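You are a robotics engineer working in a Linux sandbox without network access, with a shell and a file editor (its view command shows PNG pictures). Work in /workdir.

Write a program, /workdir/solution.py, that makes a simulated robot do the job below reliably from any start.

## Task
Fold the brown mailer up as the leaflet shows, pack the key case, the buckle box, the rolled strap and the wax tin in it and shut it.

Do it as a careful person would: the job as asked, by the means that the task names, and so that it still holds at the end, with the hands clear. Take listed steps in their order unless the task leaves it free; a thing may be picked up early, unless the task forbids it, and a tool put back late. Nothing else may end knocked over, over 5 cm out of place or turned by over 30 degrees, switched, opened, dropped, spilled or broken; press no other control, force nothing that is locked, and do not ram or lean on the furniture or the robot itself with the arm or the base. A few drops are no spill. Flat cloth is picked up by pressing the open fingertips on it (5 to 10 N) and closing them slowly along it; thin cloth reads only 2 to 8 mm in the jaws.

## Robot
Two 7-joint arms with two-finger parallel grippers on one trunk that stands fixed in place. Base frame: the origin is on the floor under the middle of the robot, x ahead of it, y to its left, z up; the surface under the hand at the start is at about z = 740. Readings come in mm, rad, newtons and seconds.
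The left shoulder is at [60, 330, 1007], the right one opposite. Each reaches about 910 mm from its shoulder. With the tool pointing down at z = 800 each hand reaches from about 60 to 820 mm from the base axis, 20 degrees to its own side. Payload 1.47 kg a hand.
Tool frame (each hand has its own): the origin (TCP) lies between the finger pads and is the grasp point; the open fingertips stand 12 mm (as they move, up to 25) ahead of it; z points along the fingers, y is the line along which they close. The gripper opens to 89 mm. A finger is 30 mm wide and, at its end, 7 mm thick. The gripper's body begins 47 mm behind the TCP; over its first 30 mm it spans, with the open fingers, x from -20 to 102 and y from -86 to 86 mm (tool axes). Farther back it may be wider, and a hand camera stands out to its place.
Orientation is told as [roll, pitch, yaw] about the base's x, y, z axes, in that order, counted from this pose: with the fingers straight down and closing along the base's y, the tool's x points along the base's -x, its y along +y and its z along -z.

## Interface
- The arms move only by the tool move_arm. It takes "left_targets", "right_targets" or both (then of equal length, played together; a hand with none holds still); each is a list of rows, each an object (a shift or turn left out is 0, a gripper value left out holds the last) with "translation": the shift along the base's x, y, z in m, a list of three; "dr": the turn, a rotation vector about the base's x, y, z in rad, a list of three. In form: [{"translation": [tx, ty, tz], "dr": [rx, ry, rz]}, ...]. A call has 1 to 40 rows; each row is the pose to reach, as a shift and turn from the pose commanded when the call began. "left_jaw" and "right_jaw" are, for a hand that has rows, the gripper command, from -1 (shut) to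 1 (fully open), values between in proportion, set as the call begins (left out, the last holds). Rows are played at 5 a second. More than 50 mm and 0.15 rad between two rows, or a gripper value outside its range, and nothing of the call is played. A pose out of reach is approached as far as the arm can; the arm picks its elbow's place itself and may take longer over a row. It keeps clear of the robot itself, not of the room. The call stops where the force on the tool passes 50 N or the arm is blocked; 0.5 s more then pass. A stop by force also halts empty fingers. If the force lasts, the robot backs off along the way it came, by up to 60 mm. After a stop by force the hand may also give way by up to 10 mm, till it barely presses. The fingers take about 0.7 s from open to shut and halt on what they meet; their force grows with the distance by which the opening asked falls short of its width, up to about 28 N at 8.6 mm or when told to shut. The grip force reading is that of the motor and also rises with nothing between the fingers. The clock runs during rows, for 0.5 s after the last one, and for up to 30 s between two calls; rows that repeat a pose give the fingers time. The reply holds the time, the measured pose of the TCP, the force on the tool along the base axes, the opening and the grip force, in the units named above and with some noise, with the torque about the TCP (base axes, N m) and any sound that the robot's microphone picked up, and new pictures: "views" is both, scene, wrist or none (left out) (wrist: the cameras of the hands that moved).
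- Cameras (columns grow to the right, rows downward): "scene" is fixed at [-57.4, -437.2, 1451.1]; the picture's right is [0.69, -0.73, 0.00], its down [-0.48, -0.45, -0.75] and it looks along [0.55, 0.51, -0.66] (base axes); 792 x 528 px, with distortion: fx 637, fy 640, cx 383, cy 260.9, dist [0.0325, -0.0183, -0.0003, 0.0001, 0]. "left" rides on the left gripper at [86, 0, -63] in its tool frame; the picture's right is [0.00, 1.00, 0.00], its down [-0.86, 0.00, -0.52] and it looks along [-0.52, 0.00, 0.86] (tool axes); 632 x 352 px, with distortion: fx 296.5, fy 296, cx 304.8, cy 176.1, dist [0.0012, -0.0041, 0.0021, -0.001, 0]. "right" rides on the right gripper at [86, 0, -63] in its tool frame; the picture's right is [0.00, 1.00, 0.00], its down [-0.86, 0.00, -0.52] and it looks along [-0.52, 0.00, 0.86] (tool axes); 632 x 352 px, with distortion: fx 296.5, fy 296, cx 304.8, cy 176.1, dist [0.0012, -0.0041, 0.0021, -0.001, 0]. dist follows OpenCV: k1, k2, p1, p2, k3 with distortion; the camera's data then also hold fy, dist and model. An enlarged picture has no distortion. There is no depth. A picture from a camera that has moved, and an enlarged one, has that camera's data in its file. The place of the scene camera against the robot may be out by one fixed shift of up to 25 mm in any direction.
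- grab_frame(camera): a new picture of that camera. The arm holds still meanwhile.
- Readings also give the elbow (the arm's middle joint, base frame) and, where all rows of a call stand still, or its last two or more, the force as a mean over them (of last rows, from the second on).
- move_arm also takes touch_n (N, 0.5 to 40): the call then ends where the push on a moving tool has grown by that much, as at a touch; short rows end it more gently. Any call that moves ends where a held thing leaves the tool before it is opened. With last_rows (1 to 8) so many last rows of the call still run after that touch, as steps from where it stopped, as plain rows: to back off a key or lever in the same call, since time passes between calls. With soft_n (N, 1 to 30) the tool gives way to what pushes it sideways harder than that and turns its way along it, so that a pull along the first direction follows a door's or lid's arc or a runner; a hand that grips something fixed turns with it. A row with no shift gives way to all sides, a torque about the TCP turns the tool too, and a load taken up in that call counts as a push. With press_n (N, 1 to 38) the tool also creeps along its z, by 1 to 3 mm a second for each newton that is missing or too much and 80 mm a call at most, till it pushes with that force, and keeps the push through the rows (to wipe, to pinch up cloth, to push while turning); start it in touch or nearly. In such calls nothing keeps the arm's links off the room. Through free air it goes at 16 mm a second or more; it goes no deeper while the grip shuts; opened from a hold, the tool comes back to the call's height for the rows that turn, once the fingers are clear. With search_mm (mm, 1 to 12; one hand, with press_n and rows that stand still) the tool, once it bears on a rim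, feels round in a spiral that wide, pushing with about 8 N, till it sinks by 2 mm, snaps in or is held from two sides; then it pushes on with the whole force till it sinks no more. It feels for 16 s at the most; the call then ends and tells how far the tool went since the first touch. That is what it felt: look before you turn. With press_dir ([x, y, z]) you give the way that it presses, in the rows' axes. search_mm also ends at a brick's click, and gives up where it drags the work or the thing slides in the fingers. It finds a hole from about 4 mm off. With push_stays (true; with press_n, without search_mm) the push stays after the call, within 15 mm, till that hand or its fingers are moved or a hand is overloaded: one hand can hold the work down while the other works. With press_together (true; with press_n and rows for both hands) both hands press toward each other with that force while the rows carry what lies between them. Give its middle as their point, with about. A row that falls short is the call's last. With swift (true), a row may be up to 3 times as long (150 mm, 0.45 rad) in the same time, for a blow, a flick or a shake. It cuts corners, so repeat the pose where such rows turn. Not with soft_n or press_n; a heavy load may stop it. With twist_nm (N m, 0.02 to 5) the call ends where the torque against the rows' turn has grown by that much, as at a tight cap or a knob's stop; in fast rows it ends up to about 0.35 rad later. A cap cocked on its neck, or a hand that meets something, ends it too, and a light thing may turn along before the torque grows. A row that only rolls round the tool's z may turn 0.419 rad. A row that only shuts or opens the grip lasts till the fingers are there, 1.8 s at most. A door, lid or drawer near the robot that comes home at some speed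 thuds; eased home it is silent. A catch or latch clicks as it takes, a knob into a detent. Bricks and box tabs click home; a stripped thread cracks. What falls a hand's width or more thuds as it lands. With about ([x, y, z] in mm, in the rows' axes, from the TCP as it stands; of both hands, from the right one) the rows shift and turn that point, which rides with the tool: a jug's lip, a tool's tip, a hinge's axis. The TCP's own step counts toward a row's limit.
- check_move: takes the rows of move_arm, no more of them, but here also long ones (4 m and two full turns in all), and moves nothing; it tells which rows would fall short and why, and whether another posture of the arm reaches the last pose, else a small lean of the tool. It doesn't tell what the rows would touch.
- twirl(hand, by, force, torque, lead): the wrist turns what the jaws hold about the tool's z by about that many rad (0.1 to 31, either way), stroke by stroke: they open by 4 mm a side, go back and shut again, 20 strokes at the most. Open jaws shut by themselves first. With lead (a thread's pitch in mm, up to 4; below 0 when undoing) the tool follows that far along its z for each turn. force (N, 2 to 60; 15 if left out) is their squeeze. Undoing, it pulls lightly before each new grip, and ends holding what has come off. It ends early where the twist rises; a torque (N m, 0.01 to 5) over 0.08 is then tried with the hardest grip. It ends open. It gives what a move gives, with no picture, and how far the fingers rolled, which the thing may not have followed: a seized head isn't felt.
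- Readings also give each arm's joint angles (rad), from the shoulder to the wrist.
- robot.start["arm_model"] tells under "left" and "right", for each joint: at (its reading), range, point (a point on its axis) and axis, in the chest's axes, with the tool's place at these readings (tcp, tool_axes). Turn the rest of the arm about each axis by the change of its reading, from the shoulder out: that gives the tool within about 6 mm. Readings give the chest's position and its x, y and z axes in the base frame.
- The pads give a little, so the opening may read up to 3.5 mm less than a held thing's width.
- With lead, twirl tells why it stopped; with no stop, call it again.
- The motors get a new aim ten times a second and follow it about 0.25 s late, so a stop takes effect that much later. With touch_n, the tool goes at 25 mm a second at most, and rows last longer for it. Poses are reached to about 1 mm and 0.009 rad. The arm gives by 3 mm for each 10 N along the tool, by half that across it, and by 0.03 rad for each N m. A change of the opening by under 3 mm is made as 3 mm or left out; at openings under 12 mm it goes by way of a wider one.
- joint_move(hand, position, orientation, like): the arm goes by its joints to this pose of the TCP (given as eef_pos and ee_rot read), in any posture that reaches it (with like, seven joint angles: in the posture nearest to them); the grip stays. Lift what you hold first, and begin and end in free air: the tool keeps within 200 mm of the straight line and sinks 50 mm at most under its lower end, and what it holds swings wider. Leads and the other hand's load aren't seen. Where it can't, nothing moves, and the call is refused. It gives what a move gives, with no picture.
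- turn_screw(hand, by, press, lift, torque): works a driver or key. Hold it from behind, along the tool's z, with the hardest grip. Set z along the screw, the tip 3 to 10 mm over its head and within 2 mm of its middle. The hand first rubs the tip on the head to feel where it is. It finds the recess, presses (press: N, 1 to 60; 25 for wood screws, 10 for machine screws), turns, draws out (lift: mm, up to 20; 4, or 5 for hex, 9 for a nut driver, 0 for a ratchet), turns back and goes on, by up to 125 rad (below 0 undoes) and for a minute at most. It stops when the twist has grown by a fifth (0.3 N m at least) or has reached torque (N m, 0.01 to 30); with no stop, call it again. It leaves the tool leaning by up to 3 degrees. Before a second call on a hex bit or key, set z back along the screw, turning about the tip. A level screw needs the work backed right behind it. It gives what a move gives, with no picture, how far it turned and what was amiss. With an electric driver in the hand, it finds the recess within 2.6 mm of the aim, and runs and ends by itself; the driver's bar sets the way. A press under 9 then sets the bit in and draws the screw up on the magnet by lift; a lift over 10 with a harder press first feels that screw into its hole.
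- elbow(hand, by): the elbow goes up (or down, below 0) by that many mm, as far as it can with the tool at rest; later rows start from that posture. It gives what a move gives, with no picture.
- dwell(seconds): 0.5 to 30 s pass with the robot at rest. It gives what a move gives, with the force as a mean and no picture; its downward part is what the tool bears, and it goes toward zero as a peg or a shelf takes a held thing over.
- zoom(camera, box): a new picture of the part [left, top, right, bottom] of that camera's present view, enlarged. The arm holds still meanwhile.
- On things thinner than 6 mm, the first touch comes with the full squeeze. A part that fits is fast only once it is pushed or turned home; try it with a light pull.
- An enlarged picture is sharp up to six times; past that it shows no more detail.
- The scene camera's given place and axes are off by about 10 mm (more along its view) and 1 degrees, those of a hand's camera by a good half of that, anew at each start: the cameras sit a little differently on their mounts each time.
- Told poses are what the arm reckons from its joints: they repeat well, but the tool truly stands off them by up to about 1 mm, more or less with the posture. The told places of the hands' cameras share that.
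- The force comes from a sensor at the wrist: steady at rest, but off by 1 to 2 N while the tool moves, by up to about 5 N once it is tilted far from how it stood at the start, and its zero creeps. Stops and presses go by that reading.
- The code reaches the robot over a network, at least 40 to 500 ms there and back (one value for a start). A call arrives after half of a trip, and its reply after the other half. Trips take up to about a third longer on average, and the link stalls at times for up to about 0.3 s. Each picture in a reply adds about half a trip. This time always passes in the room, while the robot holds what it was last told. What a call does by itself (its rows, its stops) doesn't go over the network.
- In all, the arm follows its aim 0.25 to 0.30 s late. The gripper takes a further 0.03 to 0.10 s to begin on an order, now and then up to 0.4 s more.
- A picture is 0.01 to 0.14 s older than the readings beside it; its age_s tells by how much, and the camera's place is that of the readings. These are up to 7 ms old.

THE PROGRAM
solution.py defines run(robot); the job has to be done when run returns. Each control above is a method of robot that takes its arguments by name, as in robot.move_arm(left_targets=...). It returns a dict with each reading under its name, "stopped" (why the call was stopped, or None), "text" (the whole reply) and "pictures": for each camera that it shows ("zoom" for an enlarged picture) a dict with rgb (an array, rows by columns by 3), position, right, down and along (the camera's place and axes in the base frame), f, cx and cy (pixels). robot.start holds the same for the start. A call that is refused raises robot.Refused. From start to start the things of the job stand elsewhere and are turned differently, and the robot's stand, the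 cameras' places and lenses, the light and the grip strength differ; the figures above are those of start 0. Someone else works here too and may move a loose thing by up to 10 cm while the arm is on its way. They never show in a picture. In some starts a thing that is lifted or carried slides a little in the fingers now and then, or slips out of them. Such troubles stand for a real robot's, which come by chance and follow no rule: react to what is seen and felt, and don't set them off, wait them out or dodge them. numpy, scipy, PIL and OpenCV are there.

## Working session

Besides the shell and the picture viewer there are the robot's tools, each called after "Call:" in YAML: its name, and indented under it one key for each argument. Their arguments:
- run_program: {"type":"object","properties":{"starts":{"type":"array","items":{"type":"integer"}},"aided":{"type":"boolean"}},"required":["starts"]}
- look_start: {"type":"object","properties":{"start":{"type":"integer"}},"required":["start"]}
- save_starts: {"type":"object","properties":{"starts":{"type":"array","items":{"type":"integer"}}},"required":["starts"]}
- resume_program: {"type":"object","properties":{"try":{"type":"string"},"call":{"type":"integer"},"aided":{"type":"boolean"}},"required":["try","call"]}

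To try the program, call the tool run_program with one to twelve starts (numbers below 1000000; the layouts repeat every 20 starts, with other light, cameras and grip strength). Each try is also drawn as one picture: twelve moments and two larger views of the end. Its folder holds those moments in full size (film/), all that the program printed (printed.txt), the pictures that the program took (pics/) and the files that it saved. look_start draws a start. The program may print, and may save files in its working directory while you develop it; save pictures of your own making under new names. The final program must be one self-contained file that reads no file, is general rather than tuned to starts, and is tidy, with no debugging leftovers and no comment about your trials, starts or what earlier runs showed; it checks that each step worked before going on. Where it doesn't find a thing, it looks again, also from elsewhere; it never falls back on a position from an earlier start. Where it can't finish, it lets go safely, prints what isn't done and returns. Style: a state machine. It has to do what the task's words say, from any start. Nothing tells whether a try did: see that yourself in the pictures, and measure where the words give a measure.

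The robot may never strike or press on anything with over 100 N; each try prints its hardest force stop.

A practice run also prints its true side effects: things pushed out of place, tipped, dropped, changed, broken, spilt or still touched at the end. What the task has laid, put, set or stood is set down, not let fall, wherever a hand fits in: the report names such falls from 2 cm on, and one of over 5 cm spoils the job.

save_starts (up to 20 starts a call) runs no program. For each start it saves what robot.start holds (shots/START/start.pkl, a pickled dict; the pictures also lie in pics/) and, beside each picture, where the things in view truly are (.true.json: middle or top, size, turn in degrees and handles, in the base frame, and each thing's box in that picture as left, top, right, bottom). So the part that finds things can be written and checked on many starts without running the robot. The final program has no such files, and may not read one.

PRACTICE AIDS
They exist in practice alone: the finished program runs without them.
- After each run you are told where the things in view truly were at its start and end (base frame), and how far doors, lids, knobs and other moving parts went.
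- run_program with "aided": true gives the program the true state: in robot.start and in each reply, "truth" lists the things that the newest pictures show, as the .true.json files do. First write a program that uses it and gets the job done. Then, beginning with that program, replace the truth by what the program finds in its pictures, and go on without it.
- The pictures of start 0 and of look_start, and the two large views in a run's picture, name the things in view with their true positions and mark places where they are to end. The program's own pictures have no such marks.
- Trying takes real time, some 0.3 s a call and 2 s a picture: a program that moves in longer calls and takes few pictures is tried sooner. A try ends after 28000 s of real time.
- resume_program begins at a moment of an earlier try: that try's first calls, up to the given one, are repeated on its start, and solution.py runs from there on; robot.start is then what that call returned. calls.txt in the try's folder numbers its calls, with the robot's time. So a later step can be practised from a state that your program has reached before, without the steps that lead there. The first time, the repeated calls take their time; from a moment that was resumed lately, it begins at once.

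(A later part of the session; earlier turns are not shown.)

```bash
cd /workdir; ls; ls src dev; wc -l src/* dev/c1.py dev/c2.py dev/c3.py; cat dev/mk.sh
```

```text
dev
fake
old
pics
runs
shots
solution.py
src
start0
dev:
aim.py
aimnow.py
c1.py
c2.py
c3.py
c3_ok.py
comp.py
dbg.py
fake.py
gv.py
jl.py
lib0.py
mk.sh
ortho.py
over.py
search.py
search2.py
t1.py
t10.py
t11.py
t12.py
t2.py
t20.py
t3.py
t4.py
t5.py
t6.py
t7.py
t8.py
t9.py
tip.py
v1.py
v2.py
v3.py
view.py
vis.py

src:
a_geom.py
b_arms.py
c_vision.py
  152 src/a_geom.py
  176 src/b_arms.py
  217 src/c_vision.py
  205 dev/c1.py
   98 dev/c2.py
   68 dev/c3.py
  916 total
#!/bin/bash
cd /workdir; cat src/a_geom.py src/b_arms.py dev/dbg.py "$@" > solution.py
```

```bash
cd /workdir; cat src/a_geom.py src/b_arms.py
```

```text
import re
from functools import cached_property, lru_cache

import cv2
import numpy as np
from scipy.spatial.transform import Rotation

# ---------------------------------------------------------------- geometry
# Lengths are in mm and angles in degrees unless a name says otherwise.

X, Y, Z = np.eye(3)
LEFT, RIGHT = 1, -1
HAND = {LEFT: "left", RIGHT: "right"}
TOOL_DOWN = np.diag([-1.0, 1.0, -1.0])
TABLE = 740.0


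def vec(*values):
    return np.array(values, float)


def unit(v):
    return np.asarray(v, float) / np.linalg.norm(v)


def cos(degrees):
    return np.cos(np.radians(degrees))


def sin(degrees):
    return np.sin(np.radians(degrees))


def turn(axis, degrees):
    return cv2.Rodrigues(unit(axis) * np.radians(degrees))[0]


def lean(towards, degrees):
    """The vertical, leaned over towards a level direction."""
    return Z * cos(degrees) + unit(towards) * sin(degrees)


def sweep(first, last, step):
    """Evenly spaced values after `first`, up to and including `last`."""
    return np.linspace(first, last, max(1, int(np.ceil(abs(last - first) / step))) + 1)[1:]


class Pose:
    """A rigid transform."""

    def __init__(self, p=(0, 0, 0), R=np.eye(3)):
        self.p, self.R = np.array(p, float), R

    def __matmul__(self, other):
        return Pose(self.p + self.R @ other.p, self.R @ other.R)

    def __call__(self, points):
        return np.asarray(points, float) @ self.R.T + self.p

    def __add__(self, shift):
        return Pose(self.p + shift, self.R)

    def __sub__(self, shift):
        return Pose(self.p - shift, self.R)

    def inverse(self):
        return Pose(-self.R.T @ self.p, self.R.T)

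    def towards(self, other, part):
        R = Rotation.from_rotvec(part * Rotation.from_matrix(other.R @ self.R.T).as_rotvec()).as_matrix()
        return Pose(self.p + part * (other.p - self.p), R @ self.R)

    @property
    def yaw(self):
        return np.degrees(np.arctan2(self.R[1, 0], self.R[0, 0]))


def level_pose(x, y, z, yaw):
    return Pose((x, y, z), turn(Z, yaw))


def tip_reach(opening):
    """How far the fingertips stand ahead of the TCP."""
    return np.interp(opening, [0, 20, 30, 45, 60, 70, 80, 89], [24.6, 25.4, 25.1, 23.7, 21.2, 18.9, 15.8, 12.2])


def fingers(point, back, camera, opening=0, finger=None):
    """The tool pose with the fingertips at `point`, the wrist towards `back` and the camera towards `camera`.

    `point` is midway between the tips or, where `finger` gives a direction, the inner edge of the tip on that side.
    """
    z = -unit(back)
    x = unit(camera - (camera @ z) * z)
    y = np.cross(z, x)
    across = 0 if finger is None else np.sign(finger @ y) * opening / 2
    return Pose(point - y * across - z * tip_reach(opening), np.column_stack([x, y, z]))


def viewing(target, back, camera, distance):
    """The tool pose whose camera looks at `target` from `distance` towards `back`, on the hand's side `camera`."""
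    eye = fingers(target, back, camera).R
    R = eye @ turn(Y, 31.2)
    return Pose(target - eye[:, 2] * distance - R @ vec(86, 0, -63), R)


# ---------------------------------------------------------------- the mailer
# Its frame lies on the table under the middle of its floor, X towards the lid and Y to the left.

CARD = 3.0


def both_sides(half):
    return half + [(x, -y) for x, y in reversed(half)]


def blank_panels():
    """name: (parent, outward direction, distance of the crease from the middle, outline in the flat blank)"""
    panels = {
        "floor": (None, None, 0, both_sides([(-64, 103), (64, 103)])),
        "front": ("floor", -X, 64, both_sides([(-64, 99.7), (-126.3, 99.7), (-126.3, 11), (-119, 7.8), (-115.5, 1)])),
        "back": ("floor", X, 64, both_sides([(64, 99.7), (127, 99.7)])),
        "lid": ("back", X, 127, both_sides([(127, 92), (252, 92)])),
        "tuck": ("lid", X, 252, both_sides([(252, 87), (286, 87), (294.5, 85.3), (301.5, 80.5), (306.3, 73.5),
                                            (308, 65)])),
    }
    ear = [(66.5, 100), (66.5, 156), (70, 159.5), (108.7, 159.4), (122.4, 134.2), (124.5, 100)]
    wing = [(128.5, 92), (131, 100), (135.3, 109.2), (142.6, 118.4), (152.7, 127.4), (165.6, 136.2), (182, 145.5),
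            (225.4, 145.5), (244.5, 92)]
    inner = [(61, 173), (58, 233.5), (46, 233.5), (44.5, 236), (22.5, 236), (21, 233.5)]
    for side, name in HAND.items():
        def flap(parent, crease, outline, way=1):
            return parent, side * Y, crease, [(x * way, y * side) for x, y in outline]
        panels[name + " front ear"] = flap("front", 100, ear, -1)
        panels[name + " back ear"] = flap("back", 100, ear)
        panels[name + " wing"] = flap("lid", 92, wing)
        panels[name + " outer"] = flap("floor", 103, [(-65, 103), (-65, 166), (65, 166), (65, 103)])
        panels[name + " top"] = flap(name + " outer", 166, [(-61, 166), (-61, 173), (61, 173), (61, 166)])
        panels[name + " inner"] = flap(name + " top", 173, inner + [(-x, y) for x, y in reversed(inner)])
    return panels


PANELS = blank_panels()


def folded(name, angles):
    """Where a panel's points go, from their place in the flat blank, with the creases at these angles."""
    parent, outward, crease, _ = PANELS[name]
    if parent is None:
        return Pose()
    R = turn(vec(outward[1], -outward[0], 0), angles.get(name, 0.0))
    pivot = outward * crease + Z * CARD / 2
    return folded(parent, angles) @ Pose(pivot - R @ pivot, R)

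# ---------------------------------------------------------------- the arms


class Trouble(Exception):
    """A step did not work."""


def tool_pose(reply, side):
    R = Rotation.from_euler("xyz", reply[HAND[side] + "_ee_rot"]).as_matrix()
    return Pose(reply[HAND[side] + "_eef_pos"], R @ TOOL_DOWN)


class ArmModel:
    """One arm's kinematics, used to ask for a posture with the elbow upright."""

    def __init__(self, start, side):
        model = start["arm_model"][HAND[side]]
        chest = Pose(start["chest position"], np.array(start["chest axes"], float).T)
        self.at, self.range = np.array(model["at"]), np.array(model["range"])
        self.points, self.axes = chest(model["point"]), np.array(model["axis"]) @ chest.R.T
        self.axes /= np.linalg.norm(self.axes, axis=1)[:, None]
        self.tool = chest @ Pose(model["tcp"], Rotation.from_matrix(np.array(model["tool_axes"]).T).as_matrix())

    def forward(self, joints):
        """The tool's pose and its Jacobian (lengths in units of 300 mm)."""
        moved, points, axes = Pose(), [], []
        turns = Rotation.from_rotvec(self.axes * (joints - self.at)[:, None]).as_matrix()
        for point, axis, R in zip(self.points, self.axes, turns):
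            points.append(moved(point))
            axes.append(moved.R @ axis)
            moved = moved @ Pose(point - R @ point, R)
        tool = moved @ self.tool
        return tool, np.hstack([np.cross(axes, tool.p - np.array(points)) / 300, axes]).T

    @staticmethod
    def strain(joints):
        """How far each joint is from where it leaves the arm most freedom."""
        return joints * vec(0, 0, 0.7, 0, 0.3, 0, 0) + 2 * np.eye(7)[6] * (joints[6] - np.clip(joints[6], -2.2, 2.2))

    def solve(self, goal, joints, relax=0):
        """The joints that reach `goal`, after `relax` steps of easing the posture, and by how much they miss it."""
        for count in range(relax + 8):
            tool, J = self.forward(joints)
            error = np.append((goal.p - tool.p) / 300, Rotation.from_matrix(goal.R @ tool.R.T).as_rotvec())
            inverse = J.T @ np.linalg.inv(J @ J.T + 1e-4 * np.eye(6))
            change = inverse @ error - (count < relax) * 0.6 * (np.eye(7) - inverse @ J) @ self.strain(joints)
            joints = np.clip(joints + change * min(1, 0.4 / (np.abs(change).max() + 1e-9)),
                             self.range[:, 0] + 0.05, self.range[:, 1] - 0.05)
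        return joints, 300 * np.linalg.norm(error)

    def posture(self, pose, then):
        """Joints for `pose` from which a straight move to `then` ends in an easy posture."""
        found = [self.solve(then, vec(0.6, 0.1, 0, 1.6, 0, 1.3, roll), 50) for roll in (-2.5, 0, 2.5)]
        joints = min(found, key=lambda f: f[1] + np.abs(self.strain(f[0])).sum())[0]
        for part in sweep(0, 1, 0.125):
            joints = self.solve(then.towards(pose, part), joints)[0]
        return joints


class Arms:
    """Moves the hands. Poses and forces are told in `frame`, which follows the mailer."""

    ROWS = 40
    MOST_LAG = 24  # an arm that yields much more than this counts as blocked
    JOINT_GIVE = vec(0.9, 0.85, 1.45, 1.3, 0.5, 1.5, 4) / 1000  # rad per N m

    def __init__(self, robot):
        self.robot = robot
        self.last = robot.start
        self.frame = Pose()
        self.aim = {side: self.pose(side) for side in HAND}
        self.model = {side: ArmModel(robot.start, side) for side in HAND}

    def reframe(self, frame):
        self.aim = {side: frame.inverse() @ self.frame @ pose for side, pose in self.aim.items()}
        self.frame = frame

    def read(self, side, name):
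        return self.last[f"{HAND[side]}_{name}"]

    def pose(self, side):
        return self.frame.inverse() @ tool_pose(self.last, side)

    def force(self, side):
        return np.array(self.last.get(f"{HAND[side]}_mean force", self.read(side, "force"))) @ self.frame.R

    def opening(self, side):
        return self.read(side, "gripper_width")

    def settle(self, side):
        """Takes the measured pose for the commanded one; right where the hand bears no load."""
        self.aim[side] = self.pose(side)

    def bearing(self, side, pose, force):
        """The pose to command so that the yielding arm stands at `pose` with its fingertips exerting `force`."""
        along = pose.R[:, 2]
        J = self.model[side].forward(np.array(self.read(side, "joint angles")))[1]
        J = np.vstack([0.3 * self.frame.R.T @ J[:3], self.frame.R.T @ J[3:]])
        give = J @ (self.JOINT_GIVE * (J.T @ np.append(force, np.cross(0.024 * along, force))))
        shift = 1000 * give[:3] + 0.14 * force + 0.16 * along * (along @ force)
        return Pose(pose.p + shift, Rotation.from_rotvec(give[3:]).as_matrix() @ pose.R)

    def press(self, side, pose, force):
        """Sets the fingertips down at `pose` from just above it and makes them exert `force`."""
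        self.move({side: [pose + Z * 12, pose + Z * 3]}, hold=1)
        force = force * min(1, self.MOST_LAG / (np.linalg.norm(self.bearing(side, pose, force).p - pose.p) + 1e-9))
        free = self.force(side)
        self.move({side: self.bearing(side, pose, 0.8 * force)}, step=5, hold=1)
        self.move({side: self.bearing(side, self.aim[side], force + self.force(side) - free)}, step=5, hold=1)

    def dwell(self, seconds):
        self.last = self.robot.dwell(seconds=seconds)

    def swing_to(self, side, pose, then):
        """Goes to a pose in free air by the joints, in a posture fit for working at `then`."""
        pose, then = self.frame @ pose, self.frame @ then
        self.last = self.robot.joint_move(
            hand=HAND[side], position=pose.p.tolist(), like=self.model[side].posture(pose, then).tolist(),
            orientation=Rotation.from_matrix(pose.R @ TOOL_DOWN).as_euler("xyz").tolist())
        self.settle(side)

    def move(self, ways, jaws=None, step=40.0, hold=0, carrying=False, **options):
        """Plays `ways` (side: a pose, or a list of poses) with rows of at most `step` mm and `hold` rows at rest."""
        ways = {side: way if isinstance(way, list) else [way] for side, way in ways.items()}
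        rows = {side: [] for side in ways}
        at = {side: self.aim[side] for side in ways}
        legs = max(map(len, ways.values()))
        for leg in range(legs):
            goal = {side: way[min(leg, len(way) - 1)] for side, way in ways.items()}
            need = [max(np.linalg.norm(goal[side].p - at[side].p) / step,
                        Rotation.from_matrix(goal[side].R @ at[side].R.T).magnitude() / 0.14) for side in ways]
            count = max(1, int(np.ceil(max(need) - 1e-6)))
            pause = count > 1 and step > 20 and leg + 1 < legs  # lets the lagging arm reach a corner
            for side in ways:
                rows[side] += [at[side].towards(goal[side], (row + 1) / count) for row in range(count)]
                rows[side] += [goal[side]] * pause
            at = goal
        for side in ways:
            rows[side] += [at[side]] * hold
        first, count = 0, len(rows[side])
        while first < count:
            aims = dict(self.aim)
            self.play({side: way[first:first + self.ROWS] for side, way in rows.items()}, jaws or {}, options)
            stopped = self.last["stopped"]
            if stopped and "held thing left" in stopped and not carrying:
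                # Card that brushed both fingers was taken for a load: take up the rows and the pushes again.
                first += int(re.search(r"row (\d+)", stopped).group(1)) - 1
                for side in HAND:
                    way = rows.get(side, [aims[side]] * count)
                    rows[side] = [self.aim[side].towards(way[first], part / 4) for part in (1, 2, 3)] + way[first:]
                first, count = 0, len(rows[side])
            elif stopped:
                break
            else:
                first += self.ROWS

    def play(self, rows, jaws, options):
        call = dict(options)
        for side, way in rows.items():
            start = self.aim[side]
            call[HAND[side] + "_targets"] = [
                {"translation": (self.frame.R @ (pose.p - start.p) / 1000).tolist(),
                 "dr": (self.frame.R @ Rotation.from_matrix(pose.R @ start.R.T).as_rotvec()).tolist()} for pose in way]
            if side in jaws:
                call[HAND[side] + "_jaw"] = float(np.clip(jaws[side] / 44.5 - 1, -1, 1))
        self.last = self.robot.move_arm(**call)
        for side, way in rows.items():
            self.aim[side] = way[-1]
            short = f"{HAND[side]} hand out of reach" in self.last["text"]
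            if short and np.linalg.norm(self.pose(side).p - way[-1].p) > 2:
                self.settle(side)
        if self.last["stopped"]:
            for side in HAND:
                self.settle(side)
```

```bash
cd /workdir; cat src/c_vision.py dev/dbg.py
```

```text
# ---------------------------------------------------------------- seeing


class View:
    """A picture, its camera and the colour of each pixel as hue shares that hardly change with the light."""

    def __init__(self, name, picture, mount=np.zeros(6)):
        self.name, self.mount = name, mount
        axes = np.column_stack([picture["right"], picture["down"], picture["along"]])
        self.told = Pose(picture["position"], Rotation.from_matrix(axes).as_matrix())
        self.correct(mount)
        self.focus = vec(picture["f"], picture.get("fy", picture["f"]))
        self.middle, self.dist = vec(picture["cx"], picture["cy"]), picture.get("dist", np.zeros(5))
        rgb = cv2.GaussianBlur(picture["rgb"].astype(np.float32), (0, 0), 0.7)
        red, green, blue = np.moveaxis(rgb, 2, 0)
        self.light = red + green + blue + 1
        self.warmth = red - green
        self.red, self.yellow = 100 * self.warmth / self.light, 100 * (green - blue) / self.light
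        lit = self.light > 75
        card = lit & (self.red > 3) & (self.red < 14) & (self.yellow > 5) & (self.yellow < 15)
        table = lit & (self.red < -5) & (self.red > -17) & (self.yellow > 1.5) & (self.yellow < 12)
        self.kind = card.astype(np.float32) - table  # 1 card, -1 table, 0 anything else

    def correct(self, error):
        """Corrects the camera's told place by a shift and a turn in its own axes."""
        self.camera = self.told @ Pose(error[:3], cv2.Rodrigues(np.radians(error[3:]))[0])

    def project(self, points):
        seen = self.camera.inverse()(points)
        flat = np.clip(seen[..., :2] / np.maximum(seen[..., 2:], 5), -6, 6)
        r2 = np.minimum((flat ** 2).sum(-1, keepdims=True), 2)
        k1, k2, p1, p2, k3 = self.dist
        skew = 2 * flat * (flat @ vec(p2, p1))[..., None] + r2 * vec(p2, p1)
        return (flat * (1 + r2 * (k1 + r2 * (k2 + r2 * k3))) + skew) * self.focus + self.middle

    def cover(self, outlines):
        """The pixels that polygons cover."""
        mask = np.zeros(self.kind.shape, np.uint8)
        for outline in outlines:
            cv2.fillPoly(mask, [np.round(outline * 8).astype(np.int32)], 1, shift=3)
        return mask


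def sample(image, pixels):
    pixels = pixels.astype(np.float32)
    return cv2.remap(image, pixels[..., 0], pixels[..., 1], cv2.INTER_LINEAR, borderValue=0)


def climb(score, start, steps, halvings):
    """The values near `start` with the highest score, by steps along each of them in turn."""
    best, top, steps = np.array(start, float), score(np.array(start, float)), np.diag(steps).astype(float)
    for _ in range(halvings + 1):
        gained = True
        while gained:
            gained = False
            for step in (*steps, *-steps):
                while step.any() and (value := score(best + step)) > top:
                    best, top, gained = best + step, value, True
        steps /= 2
    return best, top


class TableMap:
    """A grid over the table, 4 mm to a cell."""

    CELL = 4.0
    CORNER = vec(60, -560)
    SHAPE = (240, 320)

    @classmethod
    def points(cls, height):
        cells = np.moveaxis(np.indices(cls.SHAPE), 0, -1)
        return np.dstack([cells * cls.CELL + cls.CORNER, np.full(cls.SHAPE, height)])

    @classmethod
    def cells(cls, points):
        """The (column, row) of each point."""
        return ((points[..., :2] - cls.CORNER) / cls.CELL)[..., ::-1]

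    @classmethod
    def peak(cls, values):
        return vec(*np.unravel_index(values.argmax(), values.shape)) * cls.CELL + cls.CORNER


def rim_samples(outline, spacing=7):
    """Points along a panel's outline, and the outward direction at each."""
    corners = np.array([(x, y, 0) for x, y in outline], float)
    ends = np.roll(corners, -1, axis=0)
    way = np.sign(np.cross(corners, ends)[:, 2].sum())
    points, normals = [], []
    for a, b in zip(corners, ends):
        count = int(np.linalg.norm(b - a) / spacing)
        points += [a + (b - a) * (k + 0.5) / count for k in range(count)]
        normals += [way * np.cross(unit(b - a), Z)] * count
    return np.array(points), np.array(normals)


RIMS = {name: rim_samples(panel[3]) for name, panel in PANELS.items()}
FACES = {name: np.array([[(x, y, z) for x, y in panel[3]] for z in (0, CARD)]) for name, panel in PANELS.items()}


class Mailer:
    """Where the mailer is (x, y, yaw) and how far its creases are folded."""

    def __init__(self, place, angles):
        self.place, self.angles = np.array(place, float), dict(angles)
        self.frame = level_pose(*self.place[:2], TABLE, self.place[2])

    def changed(self, angles):
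        return Mailer(self.place, {**self.angles, **angles})

    def moved(self, place):
        return Mailer(place, self.angles)

    @cached_property
    def panels(self):
        return {name: self.frame @ folded(name, self.angles) for name in PANELS}

    def cover(self, view):
        faces = [face for name, pose in self.panels.items() for face in pose(FACES[name])]
        return view.cover(np.split(view.project(np.vstack(faces)), np.cumsum([len(face) for face in faces])[:-1]))

    def overlap(self, views):
        """The card that this shape covers in the pictures less the bare table that it covers, in pixels."""
        return sum(float(view.kind[self.cover(view) > 0].sum()) for view in views)

    def edges(self, view, reach):
        """Points of the outline against the table: (panel, point in the blank, outward in the picture, pixel seen)."""
        cover, steps, found = self.cover(view).astype(np.float32), np.arange(-reach - 3, reach + 3.1, 0.5), []
        for name, pose in self.panels.items():
            points, normals = RIMS[name]
            eye = pose.inverse()(view.camera.p) - points
            # Where the dark cut edge shows, the outline seems to lie halfway down it.
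            points = points + Z * CARD * np.where((eye * normals).sum(1) > 0, 0.5, eye[:, 2] > 0)[:, None]
            pixels = view.project(pose(points))
            along = view.project(pose(points + np.cross(normals, Z))) - pixels
            out = along[:, ::-1] * vec(1, -1) / (np.linalg.norm(along, axis=1, keepdims=True) + 1e-9)
            covered = sample(cover, pixels[:, None] + out[:, None] * vec(-4, -2, 2, 4)[:, None])
            way = covered @ vec(0.5, 0.5, -0.5, -0.5)
            line = pixels[:, None] + (out * np.sign(way)[:, None])[:, None] * steps[:, None]
            warmth, kind = sample(view.warmth, line), sample(view.kind, line)
            fall = (warmth[:, 3:-9] - warmth[:, 9:-3]) * (kind[:, 1:-11] > 0.5) * (kind[:, 12:] < -0.5)
            for row in np.flatnonzero((np.abs(way) > 0.9) & (fall.max(1) > 8)):
                near = slice(fall[row].argmax() + 2, fall[row].argmax() + 11)
                slope = np.maximum(-np.diff(warmth[row, near]), 0) ** 2
                offset = (steps[near][1:] - 0.5) @ slope / slope.sum()
                normal = out[row] * np.sign(way[row])
                found.append((name, points[row], normal, pixels[row] + normal * offset))
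        return found


def fit(mailer, views, loose=(), mounts=None, reaches=(6, 3, 2)):
    """Fits the mailer's place, its `loose` creases and, if given, the cameras' `mounts` to the outlines seen.

    Each view may be off a little more, as the arm is. Returns the mailer and how many points agree with it.
    """
    cameras, first = list(mounts or ()), 3 + len(loose)
    start = np.concatenate([mailer.place, [mailer.angles[name] for name in loose],
                            np.zeros(6 * len(views) + 6 * len(cameras))])
    doubt = vec(10, 10, 3, *[4] * len(loose), *([0.3] * 3 + [0.04] * 3) * len(views),
                *([5] * 3 + [0.5] * 3) * len(cameras))

    @lru_cache(maxsize=4)
    def shape(*values):
        return mailer.moved(values[:3]).changed(dict(zip(loose, values[3:])))

    def apply(values):
        errors = values[first:].reshape(-1, 6)
        if cameras:
            mounts.update(zip(cameras, errors[len(views):]))
        for view, error in zip(views, errors):
            view.correct(error + (mounts[view.name] if cameras else view.mount))
        return shape(*values[:first])

    def misses(values):
        poses = np.array([np.column_stack([pose.R, pose.p]) for pose in apply(values).panels.values()])
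        return np.concatenate([((view.project(np.einsum("nij,nj->ni", poses[panel], points)) - seen) * out).sum(1)
                               for view, panel, points, out, seen in matches])

    values, agreeing = start.copy(), 0
    for reach in reaches:
        matches = []
        for view in views:
            if found := apply(values).edges(view, reach):
                names, points, out, seen = zip(*found)
                matches.append((view, [list(PANELS).index(name) for name in names],
                                np.column_stack([points, np.ones(len(points))]), np.array(out), np.array(seen)))
        if not matches:
            break
        miss = misses(values)
        J = np.column_stack([(misses(values + 0.01 * step) - miss) / 0.01 for step in np.diag(doubt)])
        change = np.zeros(len(values))
        for _ in range(8):
            weight = 1 / (1 + ((miss + J @ change) / (reach / 3)) ** 2)
            change = -np.linalg.solve(J.T @ (J * weight[:, None]) + np.eye(len(values)),
                                      J.T @ (miss * weight) + (values - start) / doubt)
        values = values + change * doubt
        agreeing = int((np.abs(miss + J @ change) < 1).sum())
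    return apply(values), agreeing


def search(mailer, views, step):
    """Slides and turns the mailer's shape to where it covers most card."""
    return mailer.moved(climb(lambda place: mailer.moved(place).overlap(views), mailer.place,
                              (step, step, step / 4), int(np.log2(step / 2)))[0])


def find_blank(views):
    """The flat blank's rough place, from no more than the pictures."""
    points = TableMap.points(TABLE)
    card = sum(sample(view.kind, view.project(points)) for view in views)
    middle = TableMap.peak(cv2.GaussianBlur(np.clip(card, -0.3, 1), (0, 0), 110 / TableMap.CELL))
    flat = dict.fromkeys(PANELS, 0.0)
    guesses = [Mailer((*middle - 57 * vec(cos(yaw), sin(yaw)), yaw), flat) for yaw in range(-180, 180, 15)]
    guesses.sort(key=lambda guess: -guess.overlap(views))
    return max((search(guess, views, 32) for guess in guesses[:3]), key=lambda guess: guess.overlap(views))

# ---- development aids
import pickle
from PIL import Image
np.set_printoptions(precision=1, suppress=True, linewidth=200)
TN={'front wall':'front','back wall':'back','lid':'lid'}
def tname(n):
    n=n.replace('brown mailer ','')
    if n in TN: return TN[n]
    if 'tuck' in n: return 'tuck'
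    return n.replace(' lid wing',' wing').replace(' outer wall',' outer').replace(' wall top',' top').replace(' inner wall',' inner')
class Spy:
    """wraps the robot, logs every call"""
    def __init__(s,robot):
        s.r=robot; s.start=robot.start; s.Refused=robot.Refused; s.log=[]; s.ang={}; s.box=None; s.things={}; s.n=0; s.tag=''; s.quiet=False; s.short=0; s.cmd={}; s.want={}; s.line=(0,)
        s.note(robot.start,'start')
    def note(s,r,what):
        for t in r.get('truth',[]):
            if t['name']=='brown mailer': s.box=t
            elif 'now' in t: s.ang[tname(t['name'])]=t['now']
            else: s.things[t['name']]=t
        if 'left_eef_pos' not in r: return
        e={k:v for k,v in r.items() if k not in('pictures','truth','arm_model')}; e.update(cmd={h:(c.p,c.R) for h,c in s.cmd.items() if c is not None},ang=dict(s.ang),box=s.box,things=dict(s.things),n=s.n,tag=s.tag,what=what)
        s.log.append(e); pickle.dump(s.log,open('log.pkl','wb'))
        M=turn(Z,s.box['yaw']+90) if s.box else np.eye(3)
        f=lambda h:' '.join('%.0f'%v for v in np.array(r.get(h+'_mean force',r[h+'_force']))@M)
        prev=s.log[-2]['ang'] if len(s.log)>1 else {}
        ch=' '.join(f"{''.join(w[0] for w in k.split()).upper() if ' ' in k else k}={v:.0f}" for k,v in s.ang.items() if abs(v-prev.get(k,0))>1.5)
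        bx=f"({s.box['centre'][0]:.0f},{s.box['centre'][1]:.0f},{s.box['centre'][2]-741.5:.0f}) {s.box['yaw']+90:.0f}/{s.box['tilt']}" if s.box else ''
        ex=[l for l in r['text'].split('\n') if any(k in l for k in('out of reach','sound','heard','click','thud'))]
        if any('out of reach' in e for e in ex): s.short+=1
        line=(ch,bx,[np.round(np.array(r[h+'_force'])/3).tolist() for h in('left','right')]); same=line[1:]==s.line[1:] and not ch; s.line=line
        if (not s.quiet and not same) or ex or r.get('stopped'):
            print(f"{s.n} t{r['t']:.0f} {s.tag} L[{f('left')}]w{r['left_gripper_width']:.0f} R[{f('right')}]w{r['right_gripper_width']:.0f} {bx} {ch}",*(['STOP',r['stopped'][:110]] if r.get('stopped') else []),*[e.replace('out of reach, approached as far as the arm can','SHORT')[:150] for e in ex])
    def expect(s,**k):
        s.want=dict(s.want,**{n.replace('_',' '):v for n,v in k.items()})
    def angle(s,name):
        return s.want.get(name,0) if (getattr(s.r,'fake',0) is True) else s.ang[name]
    def frame(s,guess=None):
        if guess is not None and (getattr(s.r,'fake',0) is True):
            s.box=dict(s.box,centre=[*guess.p[:2],741.5],yaw=guess.yaw-90); s.r.r['truth']=[s.box]; return guess
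        return level_pose(s.box['centre'][0],s.box['centre'][1],740,s.box['yaw']+90)
    def __getattr__(s,name):
        f=getattr(s.r,name)
        def g(**k):
            if s.short>=2: raise RuntimeError('short twice')
            if (getattr(s.r,'fake',0) is True): s.r.want=s.want; s.r.tag=s.tag
            r=f(**k); s.n+=1
            for h in('left','right'):
                if name=='move_arm' and h+'_targets' in k and s.cmd.get(h) is not None:
                    w=k[h+'_targets'][-1]; s.cmd[h]=None if 'press_n' in k or 'soft_n' in k else Pose(s.cmd[h].p+1000*np.array(w['translation']),Rotation.from_rotvec(w['dr']).as_matrix()@s.cmd[h].R)
                if h+'_eef_pos' in r and (r.get('stopped') or (np.linalg.norm(r[h+'_force'])<1.0 and (s.cmd.get(h) is None or name=='joint_move'))): s.cmd[h]=Pose(r[h+'_eef_pos'],Rotation.from_euler('xyz',r[h+'_ee_rot']).as_matrix()@TOOL_DOWN)
            if name in('zoom','grab_frame'):
                q=s.quiet; s.quiet=True; s.note(r,name); s.quiet=q
                for c,p in r['pictures'].items():
                    pickle.dump(dict(p,box=s.box,ang=dict(s.ang),things=dict(s.things)),open(f'p{s.n:03d}_{c}.pkl','wb'))
            elif name!='check_move': s.note(r,name)
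            return r
        return g
```

```bash
cd /workdir; cat dev/c1.py
```

```text
def lowest(P):
    r=tip_reach(0); return min(P([(a*u,b*v,r-w) for a in(1,-1) for b in(1,-1) for u,v,w in((15.5,7,0),(8.5,13,8))])[:,2])
def holder(x,y,towards,tilt,camera):
    """closed fingers standing on the card"""
    P=fingers(vec(x,y,0),lean(towards,tilt),camera)
    return P+Z*(CARD-lowest(P))
def ready(A,F,goals,jaws):
    '''up and out to each hand's own side, round by the joints, and in to above the goal'''
    def post(s,R): return Pose(F(vec(-30,s*270,170)),R)
    A.move({s:[Pose(np.append(A.aim[s].p[:2],max(A.aim[s].p[2],F.p[2]+130)),A.aim[s].R),post(s,A.aim[s].R)] for s in goals},jaws={s:jaws[s] for s in goals})
    for s,g in goals.items(): A.swing_to(s,post(s,(F@g).R),F@g)
    A.move({s:[F@Pose(np.append(g.p[:2],max(g.p[2],130)),g.R),F@g] for s,g in goals.items()})
def pry(robot,A,side,pose,inward,along,grip,resist,last,ease=1.0):
    """friction lift: pose(a), inward(a) = direction of the grip force, along(a) = way the edge goes"""
    start=pose(0); off=-inward(0)*8; fake=getattr(robot.r,'fake',0) is True
    A.move({side:[start+off+Z*10,start+off+Z*2]},step=8,hold=3); free=A.force(side)
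    extra=0
    def want(a): return grip*np.interp(a,[18,40],[1,ease])
    def push(a,down=0): return A.bearing(side,pose(a),(want(a)+extra)*inward(a)+resist*min(a/15,1)*along(a)-Z*down)
    def felt(a): return want(a) if fake else (free-A.force(side))@inward(a)
    A.move({side:[start+off*.7-Z*1.5,push(0,2.5),push(0,0.5)]},step=4,hold=3)
    for _ in range(4):
        miss=grip-felt(0); print('miss %.1f'%miss,free-A.force(side))
        if abs(miss)<0.1*grip: break
        extra+=np.clip(1.3*miss,-4,5)
        A.move({side:push(0,0.5)},step=4,hold=3)
    at=0
    for stop in (3,7,13,22,33,last):
        A.move({side:[push(a) for a in sweep(at,stop,1 if stop<10 else 2)]},hold=3); at=stop
        print(' a',at,'grip %.1f lift %.1f extra %.1f'%(felt(at),(free-A.force(side))@along(at),extra))
        if felt(at)<1.2: raise Trouble('no lift')
        extra+=np.clip(want(at)-felt(at),-2,3)
W=60
def back_pad(a,r=171.5,drop=0,back=6):
    yaw=np.degrees(np.arctan(0.355*max(cos(a),0))); n=turn(Z,yaw)@X
    p=vec(64+r*cos(a)+1.5*sin(a),116,1.5+r*sin(a)-1.5*cos(a))
    up=turn(X,-np.interp(a,[20,70],[0,15]))@lean(n,back)
    return fingers(p-up*drop,up,turn(Z,yaw)@Y,W,n)
def back_wall(robot,A,F):
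    robot.tag='BW'
    hold=holder(-35,0,vec(-1,-0.3,0),25,vec(0.3,1,0))
    ready(A,F,{LEFT:back_pad(0,180)+Z*10,RIGHT:hold+Z*14},{LEFT:W,RIGHT:0})
    A.press(RIGHT,F@hold,F.R@vec(2,0,-28))
    pry(robot,A,LEFT,lambda a:F@back_pad(a,171),lambda a:-F.R@vec(cos(a),0.3,sin(a)),lambda a:F.R@vec(-sin(a),0,cos(a)),8.5,1.5,52,0.8)
    robot.expect(back=43,lid=12)
    A.dwell(3)
    robot.expect(back=16,lid=2)
    A.move({LEFT:[F@back_pad(a,np.interp(a,[14,26,44],[180,171,168])) for a in sweep(52,14,4)]+[F@back_pad(10,176,22,15)]},hold=2)
    def over(a): return F@back_pad(a,170,np.interp(a,[20,100],[22,16]),np.interp(a,[40,90,150],[15,6,14]))
    robot.expect(back=100,lid=10)
    A.move({LEFT:[over(b) for b in sweep(10,106,3)]},hold=10)
    robot.expect(back=50,lid=2)
    A.move({LEFT:[over(b) for b in sweep(106,38,6)]})
    side=holder(-15,-198,-Y,15,X)
    A.move({RIGHT:[F@hold+Z*5,F@hold+Z*20,F@(hold+vec(-20,-198,20)),F@side+Z*20]},step=30)
    A.press(RIGHT,F@side,-Z*28)
    robot.expect(back=133,lid=8)
    A.move({LEFT:[over(b) for b in sweep(38,138,3.2)]},hold=1)
    A.dwell(5)
    robot.expect(back=76,lid=2)
    A.move({LEFT:[over(b) for b in sweep(138,60,6)]},hold=1)
    A.move({LEFT:over(60)+F.R@vec(0,130,30),RIGHT:[F@side+Z*5,F@side+Z*60]})
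def front_pad(a,r=62,drop=0,back=7):
    u=vec(-cos(a),0,sin(a)); p=vec(-64,62,1.5)+u*r-1.5*vec(sin(a),0,cos(a))
    up=turn(X,np.interp(a,[30,90],[0,10]))@lean(-X,back)
    return fingers(p-(up if a<90+back else u)*drop,up,-Y,W,-X)
def front_wall(robot,A,F):
    robot.tag='FW'
    line=holder(8,84,Y,33,Y); hold=holder(24,150,Y,25,Y)
    ready(A,F,{LEFT:line+Z*14,RIGHT:front_pad(0,70)+Z*10},{LEFT:0,RIGHT:W})
    A.press(LEFT,F@line,F.R@vec(-6,0,-30))
    pry(robot,A,RIGHT,lambda a:F@front_pad(a),lambda a:F.R@vec(cos(a),0,-sin(a)),lambda a:F.R@vec(sin(a),0,cos(a)),13,4,48,0.85)
    robot.expect(front=46)
    A.dwell(3)
    robot.expect(front=20)
    A.move({RIGHT:[F@front_pad(a,np.interp(a,[20,34,48],[70,61,59])) for a in sweep(48,20,4)]+[F@front_pad(16,68,13,20)]},hold=2)
    A.move({LEFT:[F@line+Z*5,F@line+Z*14,F@hold+Z*14]},step=25)
    A.press(LEFT,F@hold,F.R@vec(-2,0,-30))
    def over(a,load=1): return A.bearing(RIGHT,F@front_pad(a,62,np.interp(a,[20,100],[13,10]),20),load*F.R@vec(np.interp(a,[0,90,125,150],[0,4,2,0]),0,np.interp(a,[0,90,125,140,152],[4.5,0,-4,-8,-14])))
    robot.expect(front=105)
    A.move({RIGHT:[over(b) for b in sweep(16,105,3)]},hold=5)
    robot.expect(front=52)
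    def tip(a,load=1):
        R=front_pad(90,back=20).R; T=folded('front',{'front':a})
        P=fingers(T(vec(-64-53,62,0))-support(R,T.R[:,2]),-R[:,2],-Y)
        return A.bearing(RIGHT,F@P,load*np.interp(a,[45,90,135,152],[0,4,7,14])*F.R@unit(T.R[:,2]-Z*np.interp(a,[90,140],[0,0.6])))
    A.move({RIGHT:[over(b,0.3) for b in sweep(105,50,8)]+[over(50,0)+F.R@vec(-25,0,45)]})
    A.move({RIGHT:[tip(38)+Z*50,tip(38)+Z*45,tip(38)]},jaws={RIGHT:0},step=15)
    robot.expect(front=152,left_front_ear=-40,right_front_ear=-40)
    A.move({RIGHT:[tip(b) for b in [*sweep(38,128,4),*sweep(128,152,1.5)]]},hold=1)
    A.dwell(8)
    robot.expect(front=88,left_front_ear=-18,right_front_ear=-18)
    A.move({RIGHT:[tip(b,0.3) for b in sweep(152,70,5)]},hold=1)
    A.move({RIGHT:tip(70,0)+Z*70,LEFT:[F@hold+Z*15,F@(hold+vec(-20,90,60))]})
def shift(robot,A,F,G):
    robot.tag='shift'
    grip=fingers(vec(-64-28*cos(88),30,1.5+28*sin(88)),lean(-X,2),-Y)
    up=-grip.R[:,2]
    A.move({RIGHT:[F@(grip+up*70),F@(grip+up*45),F@grip]},jaws={RIGHT:40},step=20)
    A.move({RIGHT:F@grip},jaws={RIGHT:0},hold=3)
    A.move({RIGHT:G@grip},step=10,hold=1)
    A.move({RIGHT:G@grip},jaws={RIGHT:30},hold=2)
    A.move({RIGHT:G@(grip+up*70)})

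def drag(robot,A,F,G):
    robot.tag='drag'
    way=1 if F.yaw>G.yaw else -1
    def foot(s,gap,z): return fingers(vec(s*way*(65+15.5+gap),s*(159.5+7+gap),z),Z,X)
    for s in HAND: A.swing_to(s,F@foot(s,8,200),F.towards(G,.5)@foot(s,8,0))
    A.move({s:F@foot(s,8,15) for s in HAND},jaws={LEFT:0,RIGHT:0})
    A.move({s:[F@foot(s,8,-1.5),F@foot(s,0.5,-1.5)] for s in HAND},step=5,hold=1)
    A.move({s:[F.towards(G,f)@foot(s,0.5,-1.5) for f in sweep(0,1,0.1)] for s in HAND},step=15,hold=1)
    A.move({s:[G@foot(s,6,2),G@foot(s,6,60)] for s in HAND},step=20)
def floor_hold(s): return holder(-3,s*50,s*Y,20,s*Y)
def support(R,n,opening=0):
    """how far a closed pair of fingertips reaches along n beyond their middle"""
    return R[:,:2]@(vec(15.5,8)*np.tanh(3*n@R[:,:2]))
def ears(robot,A,F,s):
    robot.tag='ears'
    def tip(way,g,r=42,gap=0):
        wall='back' if way>0 else 'front'; name=f'{HAND[s]} {wall} ear'
        T=folded(name,{wall:76 if way>0 else 87,name:g})
        out=turn(Z,s*max(way,0)*np.interp(g,[-20,40,130],[-20,0,32]))@(s*Y)
        P=fingers(T(vec(way*(64+(12 if way>0 else 18)),s*(100+r),-gap)),lean(out,33),out)
        P=P-support(P.R,T.R[:,2])*vec(1,1,0)
        return P+Z*max(0,7-lowest(P))
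    for way,name,g0 in((-1,'front',-38),(1,'back',-22)):
        k=f'{HAND[s]}_{name}_ear'; start=tip(way,g0,47,4)
        if way==-1:
            ready(A,F,{s:start+s*Y*60,-s:floor_hold(-s)+Z*14},{LEFT:0,RIGHT:0})
            A.press(-s,F@floor_hold(-s),-Z*25)
        else:
            A.move({s:F@(start+s*Y*75+Z*10)},hold=1)
        A.move({s:F@start},step=20)
        robot.expect(**{k:140})
        A.move({s:[F@tip(way,g,np.interp(g,[0,40],[47,42])) for g in sweep(g0,143,5)]},hold=2)
        A.dwell(4)
        robot.expect(**{k:80})
        A.move({s:[F@tip(way,g) for g in sweep(143,55,10)]+[F@(tip(way,55)+s*Y*85)]},hold=1)

def side_hand(s,u,z,tilt,w,finger,pitch=17): return fingers(vec(-30,s*u,z),turn(X,-s*tilt)@lean(-X,pitch),X,w,finger)
def side_roll(s,f,w,tilt,outer=86,r=46):
    n=HAND[s]; out=s*Y; name=n+' inner'; half=(f+90-outer)/2
    T=folded(name,{n+' outer':outer,n+' top':half,name:half})
    R=side_hand(s,0,0,tilt,w,-out).R; normal=T.R[:,2]; away=R[:,1]*np.sign(R[:,1]@-out)
    reach=15.5*abs(R[:,0]@normal)+max(0,7*away@normal)
    p=T(vec(0,s*(173+r),-reach))
    return side_hand(s,s*p[1],p[2],tilt,w,-out)
def side_pry(robot,A,F,s):
    robot.tag='pry'; n=HAND[s]; out=s*Y
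    def ex(o,t=0,i=0): robot.expect(**{n+'_outer':o,n+'_top':t,n+'_inner':i})
    def rim(a): return F@fingers(vec(-60-15.5,s*(103+102*cos(a)),102*sin(a)),Z,X)
    near=holder(-3,s*55,-out,10,-out)
    ready(A,F,{s:F.inverse()@rim(0)+vec(-8,0,12),-s:near+Z*14},{LEFT:0,RIGHT:0})
    A.press(-s,F@near,F.R@vec(-3,0,-32))
    pry(robot,A,s,rim,lambda a:F.R@X,lambda a:F.R@vec(0,-s*sin(a),cos(a)),5.8,1.7,42,0.9)
    ex(40); A.dwell(3); ex(16)
    A.move({s:[A.bearing(s,rim(a),F.R@X*np.interp(a,[18,30],[0,5])) for a in sweep(42,18,4)]+[rim(18)-F.R@X*10]})
    A.move({s:[rim(18)+F.R@vec(-10,s*60,0),F@side_lift(s,11,150)],-s:[F@near+Z*30,F@floor_hold(-s)+Z*30]},step=25)
def side_lift(s,a,r=113): return side_hand(s,103+r*cos(a)+9*sin(a)+4,1.5+r*sin(a)-9*cos(a),35,0,-s*Y,np.interp(a,[20,70],[0,17]))
def side_up(robot,A,F,s):
    robot.tag='up'; n=HAND[s]; out=s*Y
    def ex(o,t=0,i=0): robot.expect(**{n+'_outer':o,n+'_top':t,n+'_inner':i})
    A.press(-s,F@floor_hold(-s),-Z*25)
    ex(84); robot.expect(**{n+'_front_ear':85,n+'_back_ear':85})
    A.move({s:[F@side_lift(s,11)]+[F@side_lift(s,a,np.interp(a,[40,75],[113,118])) for a in sweep(11,78,4)]+[F@side_roll(s,0,0,35)]},step=15,hold=1)
    A.move({s:F@side_roll(s,0,60,35)},jaws={s:60},hold=1)
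    ex(86,44,44)
    A.move({s:[F@side_roll(s,f,60,np.interp(f,[0,85],[35,30])) for f in sweep(0,85,5)]},hold=2)
def side_down(robot,A,F,s,first):
    robot.tag='down'; n=HAND[s]; out=s*Y
    def ex(o,t=0,i=0): robot.expect(**{n+'_outer':o,n+'_top':t,n+'_inner':i})
    if first:
        def pull(wall,a,gap=0):
            name=f'{HAND[-s]} {wall} ear'; way=1 if wall=='back' else -1
            return F@(fingers(folded(name,{wall:a,name:84})(vec(way*(64+53.5+gap),-s*142.5,1.5)),lean(-X,18),-out)+Z*(4 if way<0 else 2.5))
        A.move({-s:[F@floor_hold(-s)+Z*5,F@floor_hold(-s)+Z*85]},step=25)
        for wall,a0,most in(('front',84,3),('back',70,6)):
            A.move({-s:[pull(wall,a0,25),pull(wall,a0,3)]},step=25,hold=1)
            robot.expect(**{wall:88})
            A.move({-s:[A.bearing(-s,pull(wall,a),-Z*np.interp(a,[a0,a0+4],[0,most])) for a in sweep(a0,87.5,1.5)]},hold=3)
            if wall=='front': A.move({-s:[pull(wall,88,3),pull(wall,88,30)]},step=15)
    def show(): print('   ',[robot.ang.get(k) for k in('front','back',n+' outer',n+' top',n+' inner')],A.opening(s),A.read(s,'finger_force'))
    for f,w,tilt in ((108,53,20),(125,46,12),(140,40,6),(150,34,0)):
        ex(84,(f+6)/2,(f+6)/2)
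        A.move({s:F@side_roll(s,f,w,tilt,85,46)},jaws={s:w},step=4,hold=3)
    show(); ex(90,90,90); robot.expect(**{n+'_front_ear':90,n+'_back_ear':90})
    A.move({s:F@side_hand(s,93,25,0,0,None)},jaws={s:26},step=2,hold=3); show()
    for u,z in ((96,26),(98,28),(99.5,30),(99.5,32)):
        A.move({s:F@side_hand(s,u,z,0,0,None)},jaws={s:0},step=1,hold=6); show()
        if A.opening(s)<11: break
    A.move({s:F@side_hand(s,99.5,23,0,0,None)},step=2,hold=8); show()
    side_seat(robot,A,F,s)
def side_seat(robot,A,F,s):
    n=HAND[s]
    def show(): print('   ',[robot.ang.get(k) for k in('front','back',n+' outer',n+' top',n+' inner')],A.opening(s),A.read(s,'finger_force'))
    grip=F@side_hand(s,99.5,26,0,0,None)
    A.move({s:grip},jaws={s:30},hold=2); show()
    top=F@side_hand(s,98,68+4.5,0,0,None)
    A.move({s:top+Z*16},step=15,hold=1); show()
    A.move({s:top+Z*14},jaws={s:0},hold=1)
    A.press(s,top,-Z*22); show()
    A.dwell(2); show()
    A.move({s:[top+Z*5,top+Z*60]},step=20); show()
    A.move({-s:[A.pose(-s)+Z*8,A.pose(-s)+Z*90]},step=20); show()
```

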